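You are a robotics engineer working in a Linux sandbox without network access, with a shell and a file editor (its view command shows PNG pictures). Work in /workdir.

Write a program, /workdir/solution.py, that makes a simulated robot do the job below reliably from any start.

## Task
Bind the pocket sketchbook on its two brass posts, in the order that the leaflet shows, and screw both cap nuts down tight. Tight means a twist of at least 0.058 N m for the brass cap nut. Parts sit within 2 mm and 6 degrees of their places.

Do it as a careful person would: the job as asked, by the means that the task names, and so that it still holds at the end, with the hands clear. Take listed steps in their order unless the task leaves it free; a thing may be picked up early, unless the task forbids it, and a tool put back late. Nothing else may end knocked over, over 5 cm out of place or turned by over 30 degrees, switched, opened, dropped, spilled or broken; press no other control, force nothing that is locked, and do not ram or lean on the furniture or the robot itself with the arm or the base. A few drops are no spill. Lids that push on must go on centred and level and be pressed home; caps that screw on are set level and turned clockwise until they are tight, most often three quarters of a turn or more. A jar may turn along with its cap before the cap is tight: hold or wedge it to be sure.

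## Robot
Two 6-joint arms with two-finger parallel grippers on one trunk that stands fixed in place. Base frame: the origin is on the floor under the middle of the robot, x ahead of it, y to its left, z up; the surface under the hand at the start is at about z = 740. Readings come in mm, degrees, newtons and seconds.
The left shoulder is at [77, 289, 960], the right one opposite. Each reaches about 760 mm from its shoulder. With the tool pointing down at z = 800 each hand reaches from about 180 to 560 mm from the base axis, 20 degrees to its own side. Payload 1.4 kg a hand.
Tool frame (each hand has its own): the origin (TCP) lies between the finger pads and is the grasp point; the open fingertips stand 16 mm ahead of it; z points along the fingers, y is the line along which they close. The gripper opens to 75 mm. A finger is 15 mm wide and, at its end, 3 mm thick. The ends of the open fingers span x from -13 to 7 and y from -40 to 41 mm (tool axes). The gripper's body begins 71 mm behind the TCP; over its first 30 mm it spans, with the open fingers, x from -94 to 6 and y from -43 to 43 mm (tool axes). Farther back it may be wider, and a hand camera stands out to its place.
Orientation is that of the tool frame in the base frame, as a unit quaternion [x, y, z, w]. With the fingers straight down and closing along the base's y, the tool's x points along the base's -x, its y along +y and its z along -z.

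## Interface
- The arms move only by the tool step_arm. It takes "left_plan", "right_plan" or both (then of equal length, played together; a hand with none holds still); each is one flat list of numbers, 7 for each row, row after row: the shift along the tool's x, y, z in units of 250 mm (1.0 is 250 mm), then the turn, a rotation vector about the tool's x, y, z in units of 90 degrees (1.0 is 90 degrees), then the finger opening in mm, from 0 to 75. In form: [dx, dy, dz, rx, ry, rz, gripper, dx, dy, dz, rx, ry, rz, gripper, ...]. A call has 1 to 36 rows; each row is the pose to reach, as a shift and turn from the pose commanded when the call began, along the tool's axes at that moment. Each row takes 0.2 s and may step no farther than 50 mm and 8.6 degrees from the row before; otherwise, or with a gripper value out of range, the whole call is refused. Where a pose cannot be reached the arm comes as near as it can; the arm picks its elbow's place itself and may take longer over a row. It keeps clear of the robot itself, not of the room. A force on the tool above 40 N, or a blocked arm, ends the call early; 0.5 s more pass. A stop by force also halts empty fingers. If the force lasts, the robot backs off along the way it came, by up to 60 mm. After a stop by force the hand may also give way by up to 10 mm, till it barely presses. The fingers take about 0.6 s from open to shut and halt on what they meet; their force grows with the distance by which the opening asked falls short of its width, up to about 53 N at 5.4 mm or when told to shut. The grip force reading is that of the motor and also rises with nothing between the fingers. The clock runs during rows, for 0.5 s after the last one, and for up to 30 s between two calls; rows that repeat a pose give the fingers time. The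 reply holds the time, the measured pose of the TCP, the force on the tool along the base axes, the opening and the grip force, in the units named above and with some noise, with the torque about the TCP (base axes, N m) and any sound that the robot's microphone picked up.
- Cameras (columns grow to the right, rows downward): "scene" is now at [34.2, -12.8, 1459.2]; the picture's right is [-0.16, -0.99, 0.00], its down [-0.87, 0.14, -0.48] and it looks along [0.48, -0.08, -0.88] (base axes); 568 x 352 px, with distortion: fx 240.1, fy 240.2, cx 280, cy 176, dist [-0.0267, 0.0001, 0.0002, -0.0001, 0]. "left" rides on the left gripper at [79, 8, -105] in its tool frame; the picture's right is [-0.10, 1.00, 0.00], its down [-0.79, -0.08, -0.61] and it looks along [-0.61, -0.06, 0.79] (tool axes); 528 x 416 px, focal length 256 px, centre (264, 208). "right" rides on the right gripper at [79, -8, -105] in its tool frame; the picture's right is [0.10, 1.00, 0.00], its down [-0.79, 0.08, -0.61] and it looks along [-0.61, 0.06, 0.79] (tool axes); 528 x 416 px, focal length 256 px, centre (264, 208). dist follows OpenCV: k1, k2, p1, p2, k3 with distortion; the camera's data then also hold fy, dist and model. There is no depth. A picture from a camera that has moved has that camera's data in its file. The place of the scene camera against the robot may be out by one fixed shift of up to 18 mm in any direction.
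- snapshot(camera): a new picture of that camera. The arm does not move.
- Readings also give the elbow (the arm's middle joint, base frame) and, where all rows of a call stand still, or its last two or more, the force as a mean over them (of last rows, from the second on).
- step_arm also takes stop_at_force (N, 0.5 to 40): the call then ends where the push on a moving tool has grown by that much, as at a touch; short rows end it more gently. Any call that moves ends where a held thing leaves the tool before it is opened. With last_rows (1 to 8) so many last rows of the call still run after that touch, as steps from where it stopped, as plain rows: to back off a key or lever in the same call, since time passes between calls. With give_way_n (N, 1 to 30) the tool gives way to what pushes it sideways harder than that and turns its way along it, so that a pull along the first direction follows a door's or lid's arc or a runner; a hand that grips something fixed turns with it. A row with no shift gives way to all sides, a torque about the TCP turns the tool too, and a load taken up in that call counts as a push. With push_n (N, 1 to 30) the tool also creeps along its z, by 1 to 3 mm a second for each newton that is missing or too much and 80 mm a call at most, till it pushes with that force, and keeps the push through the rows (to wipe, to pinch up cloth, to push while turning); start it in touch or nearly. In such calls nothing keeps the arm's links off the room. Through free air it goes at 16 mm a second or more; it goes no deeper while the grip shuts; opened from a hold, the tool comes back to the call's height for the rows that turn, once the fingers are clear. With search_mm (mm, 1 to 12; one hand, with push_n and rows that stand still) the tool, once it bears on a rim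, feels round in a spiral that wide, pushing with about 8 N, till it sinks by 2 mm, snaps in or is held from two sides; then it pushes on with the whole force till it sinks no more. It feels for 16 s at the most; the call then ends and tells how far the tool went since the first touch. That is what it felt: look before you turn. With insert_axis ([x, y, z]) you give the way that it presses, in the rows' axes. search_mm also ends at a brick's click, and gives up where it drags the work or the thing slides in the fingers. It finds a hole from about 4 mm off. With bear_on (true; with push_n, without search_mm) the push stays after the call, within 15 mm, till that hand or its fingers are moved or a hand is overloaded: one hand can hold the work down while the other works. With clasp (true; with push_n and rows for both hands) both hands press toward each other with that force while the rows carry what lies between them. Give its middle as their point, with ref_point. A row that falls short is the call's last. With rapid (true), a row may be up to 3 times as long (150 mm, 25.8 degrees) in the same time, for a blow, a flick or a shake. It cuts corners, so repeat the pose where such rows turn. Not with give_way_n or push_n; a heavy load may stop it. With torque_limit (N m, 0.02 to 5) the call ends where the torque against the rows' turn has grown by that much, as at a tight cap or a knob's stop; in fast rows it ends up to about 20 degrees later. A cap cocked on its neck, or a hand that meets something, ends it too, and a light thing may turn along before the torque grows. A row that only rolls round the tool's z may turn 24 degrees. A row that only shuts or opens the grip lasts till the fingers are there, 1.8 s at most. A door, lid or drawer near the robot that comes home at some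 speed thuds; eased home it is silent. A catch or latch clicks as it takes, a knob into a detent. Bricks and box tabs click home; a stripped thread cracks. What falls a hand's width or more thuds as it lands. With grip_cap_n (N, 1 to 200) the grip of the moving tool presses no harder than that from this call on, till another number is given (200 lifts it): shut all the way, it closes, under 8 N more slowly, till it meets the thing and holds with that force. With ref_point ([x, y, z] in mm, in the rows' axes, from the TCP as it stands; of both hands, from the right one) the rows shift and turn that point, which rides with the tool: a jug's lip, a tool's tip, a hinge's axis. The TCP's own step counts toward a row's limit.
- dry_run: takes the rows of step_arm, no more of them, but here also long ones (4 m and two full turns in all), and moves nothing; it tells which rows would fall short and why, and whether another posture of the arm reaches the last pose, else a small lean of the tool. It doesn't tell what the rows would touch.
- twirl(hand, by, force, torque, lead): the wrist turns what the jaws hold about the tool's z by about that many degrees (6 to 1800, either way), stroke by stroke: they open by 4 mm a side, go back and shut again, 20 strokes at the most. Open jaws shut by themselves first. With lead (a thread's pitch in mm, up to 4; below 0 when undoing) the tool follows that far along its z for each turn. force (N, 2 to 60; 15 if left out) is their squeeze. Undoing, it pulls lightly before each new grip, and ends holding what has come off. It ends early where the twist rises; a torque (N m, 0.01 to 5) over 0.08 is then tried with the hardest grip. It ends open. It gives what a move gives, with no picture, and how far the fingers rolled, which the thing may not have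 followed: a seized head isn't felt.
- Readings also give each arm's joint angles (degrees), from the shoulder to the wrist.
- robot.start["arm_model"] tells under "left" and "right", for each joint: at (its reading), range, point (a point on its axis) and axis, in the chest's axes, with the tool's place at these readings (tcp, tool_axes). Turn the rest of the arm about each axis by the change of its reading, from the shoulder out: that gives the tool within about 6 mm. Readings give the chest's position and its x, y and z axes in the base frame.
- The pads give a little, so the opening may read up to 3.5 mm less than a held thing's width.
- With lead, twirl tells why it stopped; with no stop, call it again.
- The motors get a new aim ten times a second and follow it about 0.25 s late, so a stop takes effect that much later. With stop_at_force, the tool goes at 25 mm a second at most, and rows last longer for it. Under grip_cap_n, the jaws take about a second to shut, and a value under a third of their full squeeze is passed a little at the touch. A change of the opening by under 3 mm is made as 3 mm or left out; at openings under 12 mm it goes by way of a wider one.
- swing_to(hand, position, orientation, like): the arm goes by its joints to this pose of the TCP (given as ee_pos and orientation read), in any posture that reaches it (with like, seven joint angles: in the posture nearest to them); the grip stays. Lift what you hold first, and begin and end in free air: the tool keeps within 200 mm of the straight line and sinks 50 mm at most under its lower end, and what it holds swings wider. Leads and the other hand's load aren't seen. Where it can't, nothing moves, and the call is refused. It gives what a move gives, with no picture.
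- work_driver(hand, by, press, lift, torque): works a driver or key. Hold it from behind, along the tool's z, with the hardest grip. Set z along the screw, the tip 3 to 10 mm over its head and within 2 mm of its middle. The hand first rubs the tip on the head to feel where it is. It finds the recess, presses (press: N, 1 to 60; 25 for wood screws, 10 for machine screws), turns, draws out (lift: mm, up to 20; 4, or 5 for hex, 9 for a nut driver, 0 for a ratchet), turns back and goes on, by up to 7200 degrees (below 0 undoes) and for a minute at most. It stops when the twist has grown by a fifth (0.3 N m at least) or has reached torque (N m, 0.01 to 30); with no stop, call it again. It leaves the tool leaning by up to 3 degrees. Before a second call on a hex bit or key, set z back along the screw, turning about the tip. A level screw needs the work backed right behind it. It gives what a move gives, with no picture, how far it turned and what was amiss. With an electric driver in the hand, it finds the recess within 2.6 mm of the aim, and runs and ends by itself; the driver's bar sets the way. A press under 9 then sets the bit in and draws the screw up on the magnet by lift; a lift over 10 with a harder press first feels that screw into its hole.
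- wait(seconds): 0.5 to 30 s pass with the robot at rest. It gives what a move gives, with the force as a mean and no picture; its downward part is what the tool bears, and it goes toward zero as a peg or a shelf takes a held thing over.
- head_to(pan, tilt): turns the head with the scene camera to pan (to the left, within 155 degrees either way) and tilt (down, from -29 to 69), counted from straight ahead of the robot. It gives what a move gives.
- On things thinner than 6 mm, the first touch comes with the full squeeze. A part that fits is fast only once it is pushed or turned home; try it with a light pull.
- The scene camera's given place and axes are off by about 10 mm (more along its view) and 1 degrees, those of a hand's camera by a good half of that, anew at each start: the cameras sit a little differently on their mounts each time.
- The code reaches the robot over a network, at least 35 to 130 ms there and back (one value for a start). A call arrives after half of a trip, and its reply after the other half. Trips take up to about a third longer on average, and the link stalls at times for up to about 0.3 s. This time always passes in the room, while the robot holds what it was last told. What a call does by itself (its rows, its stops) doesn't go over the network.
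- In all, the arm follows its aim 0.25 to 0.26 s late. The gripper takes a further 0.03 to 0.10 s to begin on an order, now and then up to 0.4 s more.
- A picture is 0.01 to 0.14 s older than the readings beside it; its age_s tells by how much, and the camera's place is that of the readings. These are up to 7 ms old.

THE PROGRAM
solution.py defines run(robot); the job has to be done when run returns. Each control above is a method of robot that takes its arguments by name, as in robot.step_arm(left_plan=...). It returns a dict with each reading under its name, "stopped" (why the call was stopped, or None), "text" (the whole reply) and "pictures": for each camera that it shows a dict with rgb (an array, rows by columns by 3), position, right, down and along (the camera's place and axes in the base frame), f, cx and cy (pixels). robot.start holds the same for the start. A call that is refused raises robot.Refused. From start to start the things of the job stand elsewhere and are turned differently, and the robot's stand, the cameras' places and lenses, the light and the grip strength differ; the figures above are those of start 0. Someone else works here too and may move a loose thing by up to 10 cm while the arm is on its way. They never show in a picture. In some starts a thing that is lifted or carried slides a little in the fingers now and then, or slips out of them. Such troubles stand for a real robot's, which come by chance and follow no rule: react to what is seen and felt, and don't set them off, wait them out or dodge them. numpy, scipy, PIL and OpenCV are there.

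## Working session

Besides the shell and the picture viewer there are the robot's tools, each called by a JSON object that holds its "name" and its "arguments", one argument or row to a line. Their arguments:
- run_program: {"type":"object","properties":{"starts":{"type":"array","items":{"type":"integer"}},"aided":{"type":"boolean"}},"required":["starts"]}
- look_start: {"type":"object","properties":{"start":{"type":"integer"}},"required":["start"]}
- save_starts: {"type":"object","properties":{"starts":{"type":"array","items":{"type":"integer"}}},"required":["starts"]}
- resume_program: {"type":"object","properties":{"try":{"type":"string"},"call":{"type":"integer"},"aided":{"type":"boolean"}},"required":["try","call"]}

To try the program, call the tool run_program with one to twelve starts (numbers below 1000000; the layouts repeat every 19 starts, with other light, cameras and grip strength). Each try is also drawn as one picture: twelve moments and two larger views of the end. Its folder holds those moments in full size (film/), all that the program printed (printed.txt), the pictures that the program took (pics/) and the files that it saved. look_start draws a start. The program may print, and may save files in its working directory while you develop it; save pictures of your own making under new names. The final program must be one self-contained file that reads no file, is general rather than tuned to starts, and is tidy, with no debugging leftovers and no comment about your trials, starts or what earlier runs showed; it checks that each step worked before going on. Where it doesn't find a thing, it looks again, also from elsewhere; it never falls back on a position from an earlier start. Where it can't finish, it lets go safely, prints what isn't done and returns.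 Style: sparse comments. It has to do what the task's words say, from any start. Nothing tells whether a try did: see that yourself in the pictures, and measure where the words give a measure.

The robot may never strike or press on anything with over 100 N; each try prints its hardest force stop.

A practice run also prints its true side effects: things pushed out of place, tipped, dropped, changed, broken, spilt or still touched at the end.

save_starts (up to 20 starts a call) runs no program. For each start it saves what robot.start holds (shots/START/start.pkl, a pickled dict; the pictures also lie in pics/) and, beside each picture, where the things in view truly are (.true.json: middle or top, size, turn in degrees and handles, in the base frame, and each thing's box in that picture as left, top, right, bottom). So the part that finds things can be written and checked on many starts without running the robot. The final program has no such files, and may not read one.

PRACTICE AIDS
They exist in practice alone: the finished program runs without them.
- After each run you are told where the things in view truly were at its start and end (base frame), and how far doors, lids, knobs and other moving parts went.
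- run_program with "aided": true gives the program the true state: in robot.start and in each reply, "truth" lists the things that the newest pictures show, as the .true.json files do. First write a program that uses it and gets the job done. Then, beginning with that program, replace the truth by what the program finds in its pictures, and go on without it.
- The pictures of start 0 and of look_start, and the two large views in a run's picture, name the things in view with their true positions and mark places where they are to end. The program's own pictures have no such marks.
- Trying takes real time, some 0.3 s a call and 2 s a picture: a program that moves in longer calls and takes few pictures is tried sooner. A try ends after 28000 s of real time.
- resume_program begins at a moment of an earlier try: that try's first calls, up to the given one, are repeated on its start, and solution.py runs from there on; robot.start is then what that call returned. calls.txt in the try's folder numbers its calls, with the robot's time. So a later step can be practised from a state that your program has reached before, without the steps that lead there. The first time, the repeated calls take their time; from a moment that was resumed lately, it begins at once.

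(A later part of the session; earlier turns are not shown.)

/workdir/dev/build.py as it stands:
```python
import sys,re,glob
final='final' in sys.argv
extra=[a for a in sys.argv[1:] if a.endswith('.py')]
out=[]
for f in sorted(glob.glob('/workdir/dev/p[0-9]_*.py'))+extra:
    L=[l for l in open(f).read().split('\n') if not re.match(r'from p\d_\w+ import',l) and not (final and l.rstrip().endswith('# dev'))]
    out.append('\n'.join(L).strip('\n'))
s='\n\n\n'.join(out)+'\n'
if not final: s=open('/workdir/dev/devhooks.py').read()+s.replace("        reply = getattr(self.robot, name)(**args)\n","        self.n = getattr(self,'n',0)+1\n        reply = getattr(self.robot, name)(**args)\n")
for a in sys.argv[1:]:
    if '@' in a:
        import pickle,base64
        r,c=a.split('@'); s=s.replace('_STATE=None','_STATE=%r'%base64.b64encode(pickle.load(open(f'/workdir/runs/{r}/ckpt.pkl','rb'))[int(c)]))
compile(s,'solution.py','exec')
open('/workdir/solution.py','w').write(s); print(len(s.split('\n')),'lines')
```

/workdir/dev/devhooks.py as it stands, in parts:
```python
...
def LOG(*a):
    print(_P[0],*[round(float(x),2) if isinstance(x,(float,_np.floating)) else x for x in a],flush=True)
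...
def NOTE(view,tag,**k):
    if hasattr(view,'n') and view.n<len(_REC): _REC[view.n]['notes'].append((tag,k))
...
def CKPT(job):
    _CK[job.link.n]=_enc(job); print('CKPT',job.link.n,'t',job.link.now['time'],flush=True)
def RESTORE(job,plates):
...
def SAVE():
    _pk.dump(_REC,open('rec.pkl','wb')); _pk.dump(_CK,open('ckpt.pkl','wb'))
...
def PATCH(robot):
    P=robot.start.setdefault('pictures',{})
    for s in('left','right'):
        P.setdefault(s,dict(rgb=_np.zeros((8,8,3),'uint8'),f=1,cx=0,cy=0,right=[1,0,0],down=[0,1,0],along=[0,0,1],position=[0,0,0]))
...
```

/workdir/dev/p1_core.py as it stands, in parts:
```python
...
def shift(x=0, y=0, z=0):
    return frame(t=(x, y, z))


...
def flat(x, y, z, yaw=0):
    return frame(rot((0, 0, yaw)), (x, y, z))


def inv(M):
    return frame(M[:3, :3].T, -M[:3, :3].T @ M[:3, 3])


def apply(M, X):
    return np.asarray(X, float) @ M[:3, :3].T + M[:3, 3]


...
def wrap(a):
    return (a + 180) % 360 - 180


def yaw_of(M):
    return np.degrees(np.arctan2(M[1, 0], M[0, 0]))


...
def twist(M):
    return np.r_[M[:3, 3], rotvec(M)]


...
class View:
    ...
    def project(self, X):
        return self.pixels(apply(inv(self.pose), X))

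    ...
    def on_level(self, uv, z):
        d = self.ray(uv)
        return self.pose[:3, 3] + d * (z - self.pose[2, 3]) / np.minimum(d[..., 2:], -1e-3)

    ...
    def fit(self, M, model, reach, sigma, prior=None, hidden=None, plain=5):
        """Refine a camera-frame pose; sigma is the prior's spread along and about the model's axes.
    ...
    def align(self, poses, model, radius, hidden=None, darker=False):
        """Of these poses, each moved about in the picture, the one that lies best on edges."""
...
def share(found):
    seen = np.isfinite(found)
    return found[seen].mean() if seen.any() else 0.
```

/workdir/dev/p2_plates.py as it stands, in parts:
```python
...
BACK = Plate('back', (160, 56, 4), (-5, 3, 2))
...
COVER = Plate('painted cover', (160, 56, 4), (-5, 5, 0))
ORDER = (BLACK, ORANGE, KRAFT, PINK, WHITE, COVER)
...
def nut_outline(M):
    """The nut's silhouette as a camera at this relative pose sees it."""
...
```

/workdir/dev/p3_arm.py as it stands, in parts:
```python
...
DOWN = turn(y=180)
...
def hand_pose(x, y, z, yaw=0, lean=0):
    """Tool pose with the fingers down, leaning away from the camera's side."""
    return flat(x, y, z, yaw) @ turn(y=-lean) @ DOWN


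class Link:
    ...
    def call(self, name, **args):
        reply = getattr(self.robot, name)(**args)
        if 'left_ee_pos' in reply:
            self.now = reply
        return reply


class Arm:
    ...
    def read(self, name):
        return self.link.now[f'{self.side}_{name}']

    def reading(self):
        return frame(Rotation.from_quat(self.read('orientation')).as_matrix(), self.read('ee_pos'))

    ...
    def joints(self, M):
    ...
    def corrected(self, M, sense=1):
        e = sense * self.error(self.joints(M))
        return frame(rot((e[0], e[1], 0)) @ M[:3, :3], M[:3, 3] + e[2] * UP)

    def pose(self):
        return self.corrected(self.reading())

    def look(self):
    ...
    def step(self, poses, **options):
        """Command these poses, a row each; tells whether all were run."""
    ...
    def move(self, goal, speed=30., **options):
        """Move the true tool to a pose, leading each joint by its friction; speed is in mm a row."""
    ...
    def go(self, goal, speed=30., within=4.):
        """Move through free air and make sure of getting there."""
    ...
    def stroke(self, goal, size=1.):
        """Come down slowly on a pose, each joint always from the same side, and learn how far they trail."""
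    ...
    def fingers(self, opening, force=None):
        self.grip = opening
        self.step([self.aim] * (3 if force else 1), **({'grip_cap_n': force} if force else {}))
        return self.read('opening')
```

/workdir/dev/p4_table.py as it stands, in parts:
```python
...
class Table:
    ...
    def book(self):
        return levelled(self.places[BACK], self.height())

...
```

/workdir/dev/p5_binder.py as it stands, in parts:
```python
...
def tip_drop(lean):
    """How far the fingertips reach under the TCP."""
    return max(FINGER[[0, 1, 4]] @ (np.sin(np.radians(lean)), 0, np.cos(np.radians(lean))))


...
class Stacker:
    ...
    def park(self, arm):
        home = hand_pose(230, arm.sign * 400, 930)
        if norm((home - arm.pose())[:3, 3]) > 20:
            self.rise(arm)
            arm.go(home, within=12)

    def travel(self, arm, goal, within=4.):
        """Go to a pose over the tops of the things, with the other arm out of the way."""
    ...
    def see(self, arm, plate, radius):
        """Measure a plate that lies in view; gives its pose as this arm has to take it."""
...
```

{"name": "resume_program", "arguments": {
  "try": "019_start2",
  "call": 335,
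  "aided": true
}}

```text
start 2: the program ran to its end; ended at 682 s after 85 calls; force stops 0; side effects: pocket cover is still touched; picture: runs/021_start2/film.png
truly, at the start (base frame, mm): sketchbook back middle [397.0, 15.0, 762.0], turned 14.0 degrees; black page block middle [481.0, -365.0, 759.0], turned 0.0 degrees; orange divider middle [481.0, 310.0, 756.0], turned 9.0 degrees; kraft page block middle [462.0, 393.0, 759.0], turned 9.0 degrees; pink divider middle [486.0, -280.0, 756.0], turned 0.0 degrees; white page block middle [484.0, -195.0, 759.0], turned 180.0 degrees; painted cover middle [491.0, 226.0, 757.0], turned 9.0 degrees; brass cap nut middle [370.0, 283.0, 752.0], turned 169.0 degrees; brass cap nut middle [352.0, -369.0, 752.0], turned -145.0 degrees; pages board middle [452.0, -280.0, 747.0], turned -90.0 degrees; cover board middle [448.0, 305.0, 747.0], turned -81.0 degrees
truly, at the end (base frame, mm): sketchbook back middle [316.0, -58.0, 762.0], turned -82.0 degrees; black page block middle [315.0, -57.0, 748.0], turned -82.0 degrees; orange divider middle [315.0, -62.0, 753.0], turned -82.0 degrees; kraft page block middle [314.0, -57.0, 759.0], turned -83.0 degrees; pink divider middle [315.0, -62.0, 764.0], turned -83.0 degrees; white page block middle [316.0, -56.0, 770.0], turned -82.0 degrees; painted cover middle [315.0, -58.0, 776.0], turned -83.0 degrees; brass cap nut middle [323.0, 13.0, 784.0], turned -2.0 degrees; brass cap nut middle [403.0, -327.0, 752.0], turned -147.0 degrees; pages board middle [452.0, -280.0, 747.0], turned -90.0 degrees; cover board middle [448.0, 305.0, 747.0], turned -81.0 degrees; binding leaflet middle [743.0, 38.0, 873.0], turned -88.0 degrees
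p0 c339 turned 14.8 [-0.05  0.04  0.04 -1.16  1.88  0.92] 0.02 -0.35 [([397.0, 9.0, 762.0], 11.0), ([397.0, 9.0, 776.0], 11.0), ([327.0, 13.0, 784.0], 95.0)]
p1 c346 turned 14.8 [-0.02  0.13  0.05  1.24 -1.08  1.14] 0.03 -0.42 [([397.0, 9.0, 762.0], 11.0), ([397.0, 9.0, 776.0], 11.0), ([326.0, 13.0, 784.0], 40.0)]
CKPT 352 t 604.9
p2 c356 turned 14.6 [-0.02  0.03  0.05  0.56 -0.18  0.82] 0.02 -0.4 [([397.0, 9.0, 762.0], 11.0), ([396.0, 10.0, 776.0], 12.0), ([326.0, 13.0, 784.0], -13.0)]
p3 c363 turned 14.6 [ 0.02  0.16  0.06  1.02 -1.38  1.32] 0.02 -0.46 [([397.0, 9.0, 762.0], 11.0), ([396.0, 10.0, 776.0], 11.0), ([326.0, 13.0, 784.0], -68.0)]
CKPT 369 t 624.4
p4 c373 turned 14.8 [-0.06 -0.    0.03 -1.64  1.52  0.5 ] 0.01 -0.52 [([396.0, 9.0, 762.0], 11.0), ([396.0, 10.0, 776.0], 12.0), ([325.0, 13.0, 784.0], -122.0)]
p5 c380 turned 14.8 [ 0.01  0.15  0.06  1.16 -1.8   1.46] 0.03 -0.69 [([396.0, 9.0, 762.0], 11.0), ([396.0, 8.0, 776.0], 9.0), ([325.0, 13.0, 784.0], -177.0)]
CKPT 386 t 643.4
p6 c390 turned 14.6 [ 0.03  0.06  0.07  0.36 -0.12  0.66] 0.01 -0.74 [([396.0, 9.0, 762.0], 11.0), ([396.0, 8.0, 776.0], 9.0), ([325.0, 13.0, 784.0], 139.0)]
p7 c397 turned 14.6 [ 0.02  0.14  0.06  1.58 -2.16  1.88] 0.02 -0.6 [([395.0, 0.0, 762.0], 4.0), ([395.0, -1.0, 776.0], 3.0), ([325.0, 13.0, 784.0], 86.0)]
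CKPT 403 t 662.7
p8 c407 turned 14.6 [-0.08  0.04  0.11 -1.14  0.52  0.84] 0.03 -0.92 [([372.0, -40.0, 762.0], -34.0), ([371.0, -41.0, 776.0], -35.0), ([325.0, 13.0, 784.0], 48.0)]
p9 c414 turned 14.6 [-0.01  0.06  0.06  1.18 -1.08  0.38] 0.01 -0.75 [([318.0, -59.0, 762.0], -83.0), ([317.0, -58.0, 776.0], -84.0), ([327.0, 12.0, 784.0], -4.0)]
CKPT 420 t 682.0
```

```bash
cd /workdir
cat > dev/x_nut5.py <<'E'
def nuts(r):
    return [(t['centre'],t['yaw']) for t in r.get('truth',[]) if ('nut' in t['name'] and t['centre'][2]>770) or 'back' in t['name'] or 'painted' in t['name']]
def run(robot):
    PATCH(robot); job=Stacker(robot)
    try:
        RESTORE(job,(BACK,)+ORDER)
        T=job.table; arm,hold=job.arms
        job.park(arm)
        T.places[BACK]=flat(316,-58,744,-82)@shift(-69)
        G=hand_pose(138,0,tip_drop(30)-38-.5,180,30); hold.grip=75.
        W=T.book()
        for back,r in((90,30),(50,8)):
            job.travel(hold,W@G@shift(z=-back)); W=job.see(hold,COVER,r)
        hold.go(W@G@shift(z=-12),15,3); hold.move(W@G,4)
        LOG('down',twist(inv(W@G)@hold.pose()),hold.read('wrist_force'))
        LOG('width',hold.fingers(0.,25)); hold.look(); LOG(nuts(job.link.now))
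        hold.holding_down=True
        CKPT(job)
        for yaw in range(-110,71,20):
            s=''
            for side in(1,-1):
                P=apply(W,(0,17*side,6+11)); d=twist(inv(arm.aim)@arm.corrected(hand_pose(*P,yaw),-1))
                up=twist(inv(arm.aim)@arm.corrected(hand_pose(*(P+[0,60,60]),yaw),-1))
                r=job.link.call('dry_run',left_plan=[float(v) for v in(*up[:3]/250,*up[3:]/90,26,*d[:3]/250,*d[3:]/90,26)])
                s+=' | '+r['text'].replace('\n',';')[:150]
            print(yaw,s)
    finally: SAVE()
E
python3 dev/build.py dev/x_nut5.py 021_start2@420
```

```text
1259 lines
```

{"name": "resume_program", "arguments": {
  "try": "021_start2",
  "call": 420,
  "aided": true
}}

```text
start 2: the program ran to its end; ended at 705 s after 31 calls; force stops 0; side effects: pocket pink is still touched; pocket white is still touched; pocket cover is still touched; pocket back is still touched; picture: runs/022_start2/film.png
truly, at the start (base frame, mm): sketchbook back middle [397.0, 15.0, 762.0], turned 14.0 degrees; black page block middle [481.0, -365.0, 759.0], turned 0.0 degrees; orange divider middle [481.0, 310.0, 756.0], turned 9.0 degrees; kraft page block middle [462.0, 393.0, 759.0], turned 9.0 degrees; pink divider middle [486.0, -280.0, 756.0], turned 0.0 degrees; white page block middle [484.0, -195.0, 759.0], turned 180.0 degrees; painted cover middle [491.0, 226.0, 757.0], turned 9.0 degrees; brass cap nut middle [370.0, 283.0, 752.0], turned 169.0 degrees; brass cap nut middle [352.0, -369.0, 752.0], turned -145.0 degrees; pages board middle [452.0, -280.0, 747.0], turned -90.0 degrees; cover board middle [448.0, 305.0, 747.0], turned -81.0 degrees
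truly, at the end (base frame, mm): sketchbook back middle [317.0, -57.0, 762.0], turned -82.0 degrees; black page block middle [316.0, -56.0, 748.0], turned -82.0 degrees; orange divider middle [317.0, -61.0, 753.0], turned -82.0 degrees; kraft page block middle [316.0, -56.0, 759.0], turned -82.0 degrees; pink divider middle [317.0, -61.0, 764.0], turned -82.0 degrees; white page block middle [317.0, -55.0, 770.0], turned -82.0 degrees; painted cover middle [317.0, -57.0, 776.0], turned -82.0 degrees; brass cap nut middle [324.0, 14.0, 784.0], turned -2.0 degrees; brass cap nut middle [403.0, -327.0, 752.0], turned -147.0 degrees; pages board middle [452.0, -280.0, 747.0], turned -90.0 degrees; cover board middle [448.0, 305.0, 747.0], turned -81.0 degrees; binding leaflet middle [743.0, 38.0, 873.0], turned -88.0 degrees
p0 c425 see painted cover 0.93 0.32 [-2.62  4.01  0.9  -1.32  0.38 -3.2 ]
p0 c425   level right [-0.23 -1.36] 0.33 had [-3.98 -0.91 -3.89]
p1 c427 see painted cover 0.94 0.28 [ 0.05 -2.82  1.67 -1.05  0.37  0.29]
p1 c427   level right [-0.27 -1.07] -0.61 had [-3.97 -1.39 -3.83]
p1 c427 down [ 0.29  1.55 -2.46 -0.1   0.21  0.44] [-1.1, -2.0, 5.6]
p1 c427 width 55.2
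p2 c431 [([317.0, -57.0, 762.0], -82.0), ([317.0, -57.0, 776.0], -82.0), ([324.0, 14.0, 784.0], -2.0)]
CKPT 431 t 703.7
-110  | every row is in reach | every row is in reach
-90  | every row is in reach | every row is in reach
-70  | every row is in reach | every row is in reach
-50  | every row is in reach | every row is in reach
-30  | every row is in reach | every row is in reach
-10  | every row is in reach | every row is in reach
10  | every row is in reach | every row is in reach
30  | every row is in reach | every row is in reach
50  | every row is in reach | every row is in reach
70  | every row is in reach | every row is in reach
```

```bash
cd /workdir && cat > dev/x_nut6.py <<'E'
def nuts(r):
    return [(t['centre'],t['yaw']) for t in r.get('truth',[]) if ('nut' in t['name'] and t['centre'][2]>770) or 'back' in t['name'] or 'painted' in t['name']]
def run(robot):
    PATCH(robot); job=Stacker(robot)
    try:
        RESTORE(job,(BACK,)+ORDER)
        T=job.table; arm,hold=job.arms
        P=np.array([324,5,784.]); arm.grip=28.
        def at(yaw,dz=0): return flat(*P,yaw)@shift(z=dz)@DOWN@shift(0,0,-10.5)
        def sweep(a,b,dz=0,step=7,**o):
            n=int(abs(b-a)/step)+1
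            return arm.step([arm.corrected(at(y,dz),-1) for y in list(np.linspace(a,b,n+1)[1:])+[b]],**o)
        def see():
            nonlocal P
            v=arm.look(); M=inv(v.pose)@flat(*P)
            M=v.align([M],nut_outline(M),18)
            M,f=v.fit(M,nut_outline,3,(3,3,1,.3,.3,.1),plain=3)
            NOTE(v,'nut',M=M,rows=nut_outline(M),found=f)
            P=v.on_level(v.project((v.pose@M)[:3,3]),784)
            LOG(share(f),'in tool',(arm.eye@M)[:3,3],'world',(v.pose@M)[:3,3],nuts(job.link.now))
        def tq(n=6):
            L=[]
            for k in range(n):
                arm.step([arm.aim]); L.append(np.r_[arm.read('torque'),arm.read('wrist_force')])
            m=np.mean(L,0); off=arm.reading()[:3,:3]@arm.wrist
            return 'tz %.3f roll %.3f lag %.2f'%(m[2],m[2]-np.cross(off,m[3:])[2]/1000,(arm.joints(arm.aim)-arm.joints(arm.reading()))[5]),m[3:]
        job.travel(arm,at(10,35)); see()
        arm.go(at(10,15)); see(); arm.stroke(at(10),.5); see()
        CKPT(job)
        for a in range(10,-100,-20):
            if not sweep(a,a-20): break
        LOG('got to',a-20,arm.read('wrist_force'),hold.read('wrist_force'))
        b=wrap(yaw_of(arm.pose())+180)
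        sweep(b,30); sweep(30,0); LOG('free',*tq())
        for force in (6,10,14,20,28,40):
            sweep(0,30); arm.fingers(0.,force)
            for a in (30,20,10):
                sweep(a,a-10,step=4); LOG(force,arm.read('finger_force'),arm.read('opening'),*tq(), job.link.now.get('sound'))
            arm.fingers(28.); see()
            CKPT(job)
    finally: SAVE()
E
python3 dev/build.py dev/x_nut6.py 022_start2@431
```

```text
1273 lines
```

{"name": "resume_program", "arguments": {
  "try": "022_start2",
  "call": 431,
  "aided": true
}}

```text
start 2: the program crashed; ended at 721 s after 13 calls; force stops 0; side effects: none; picture: runs/023_start2/film.png
truly, at the start (base frame, mm): sketchbook back middle [397.0, 15.0, 762.0], turned 14.0 degrees; black page block middle [481.0, -365.0, 759.0], turned 0.0 degrees; orange divider middle [481.0, 310.0, 756.0], turned 9.0 degrees; kraft page block middle [462.0, 393.0, 759.0], turned 9.0 degrees; pink divider middle [486.0, -280.0, 756.0], turned 0.0 degrees; white page block middle [484.0, -195.0, 759.0], turned 180.0 degrees; painted cover middle [491.0, 226.0, 757.0], turned 9.0 degrees; brass cap nut middle [370.0, 283.0, 752.0], turned 169.0 degrees; brass cap nut middle [352.0, -369.0, 752.0], turned -145.0 degrees; pages board middle [452.0, -280.0, 747.0], turned -90.0 degrees; cover board middle [448.0, 305.0, 747.0], turned -81.0 degrees
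truly, at the end (base frame, mm): sketchbook back middle [336.0, -23.0, 762.0], turned -124.0 degrees; black page block middle [337.0, -21.0, 748.0], turned -124.0 degrees; orange divider middle [333.0, -26.0, 753.0], turned -124.0 degrees; kraft page block middle [336.0, -21.0, 759.0], turned -124.0 degrees; pink divider middle [334.0, -26.0, 764.0], turned -124.0 degrees; white page block middle [336.0, -21.0, 770.0], turned -125.0 degrees; painted cover middle [335.0, -22.0, 776.0], turned -125.0 degrees; brass cap nut middle [389.0, 25.0, 784.0], turned -55.0 degrees; pages board middle [452.0, -280.0, 747.0], turned -90.0 degrees; cover board middle [448.0, 305.0, 747.0], turned -81.0 degrees; binding leaflet middle [743.0, 38.0, 873.0], turned -88.0 degrees
p0 c433 1.0 in tool [ 2.51  3.83 46.52] world [321.67   7.48 782.51] [([317.0, -57.0, 762.0], -82.0), ([317.0, -57.0, 776.0], -82.0), ([324.0, 14.0, 784.0], -2.0)]
p1 c435 0.85 in tool [-1.12  0.45 26.94] world [321.38   7.   783.42] [([317.0, -57.0, 762.0], -82.0), ([317.0, -57.0, 776.0], -82.0), ([324.0, 14.0, 784.0], -2.0)]
p2 c437 0.83 in tool [-0.41  0.98 12.67] world [321.59   7.07 784.66] [([317.0, -57.0, 762.0], -82.0), ([317.0, -57.0, 776.0], -82.0), ([324.0, 14.0, 784.0], -2.0)]
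CKPT 437 t 712.4
p2 c437   HALT stopped in row 4 (right hand): the held thing left the tool; the commanded pose is now the measured one
p2 c437 got to -110 [-1.6, -0.7, 0.7] [-0.5, -0.2, 1.7]
Traceback (most recent call last):
  File "solution.py", line 1265, in run
    sweep(b,30); sweep(30,0); LOG('free',*tq())
    ~~~~~^^^^^^
  File "solution.py", line 1243, in sweep
    return arm.step([arm.corrected(at(y,dz),-1) for y in list(np.linspace(a,b,n+1)[1:])+[b]],**o)
           ~~~~~~~~^^^^^^^^^^^^^^^^^^^^^^^^^^^^^^^^^^^^^^^^^^^^^^^^^^^^^^^^^^^^^^^^^^^^^^^^^^^^^^
  File "solution.py", line 677, in step
    reply = self.link.call('step_arm', **{f'{self.side}_plan': [float(v) for v in plan]}, **options)
  File "solution.py", line 540, in call
    reply = getattr(self.robot, name)(**args)
Refused: row 1 steps farther than a row can; nothing moved
```

```bash
cd /workdir; ls; ls dev runs; wc -l dev/*.py
```

```text
dev
pics
runs
shots
solution.py
start0
tmp
dev:
base0.py
build.py
cal0.py
col.py
devhooks.py
expA.py
fake.py
finger.py
kin.py
mont.py
p1_core.py
p2_plates.py
p3_arm.py
p4_table.py
p5_binder.py
rec.py
t_coarse.py
t_nut.py
t_plan.py
t_reach.py
t_spot.py
t_table.py
x_fric.py
x_nut1.py
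x_nut2.py
x_nut3.py
x_nut4.py
x_nut5.py
x_nut6.py
x_stack.py
x_survey.py
x_thread.py

runs:
002_start6
003_start0
004_start0
005_start0
006_start12
006_start3
006_start6
006_start9
007_start2
008_start2
009_start2
010_start2
011_start2
012_start0
012_start1
012_start10
012_start12
012_start3
012_start5
012_start6
012_start8
013_start2
014_start1
014_start2
014_start5
015_start1
015_start12
015_start2
015_start5
016_start2
017_start2
018_start2
019_start2
020_start2
021_start2
022_start2
023_start2
   37 dev/base0.py
   15 dev/build.py
   74 dev/cal0.py
   32 dev/col.py
   41 dev/devhooks.py
   28 dev/expA.py
    5 dev/fake.py
   73 dev/finger.py
   38 dev/kin.py
   15 dev/mont.py
  224 dev/p1_core.py
  233 dev/p2_plates.py
  232 dev/p3_arm.py
  155 dev/p4_table.py
  339 dev/p5_binder.py
   34 dev/rec.py
   18 dev/t_coarse.py
   14 dev/t_nut.py
   15 dev/t_plan.py
   28 dev/t_reach.py
   20 dev/t_spot.py
   18 dev/t_table.py
   22 dev/x_fric.py
   27 dev/x_nut1.py
   32 dev/x_nut2.py
   31 dev/x_nut3.py
   25 dev/x_nut4.py
   27 dev/x_nut5.py
   41 dev/x_nut6.py
   10 dev/x_stack.py
   12 dev/x_survey.py
  137 dev/x_thread.py
 2052 total
```

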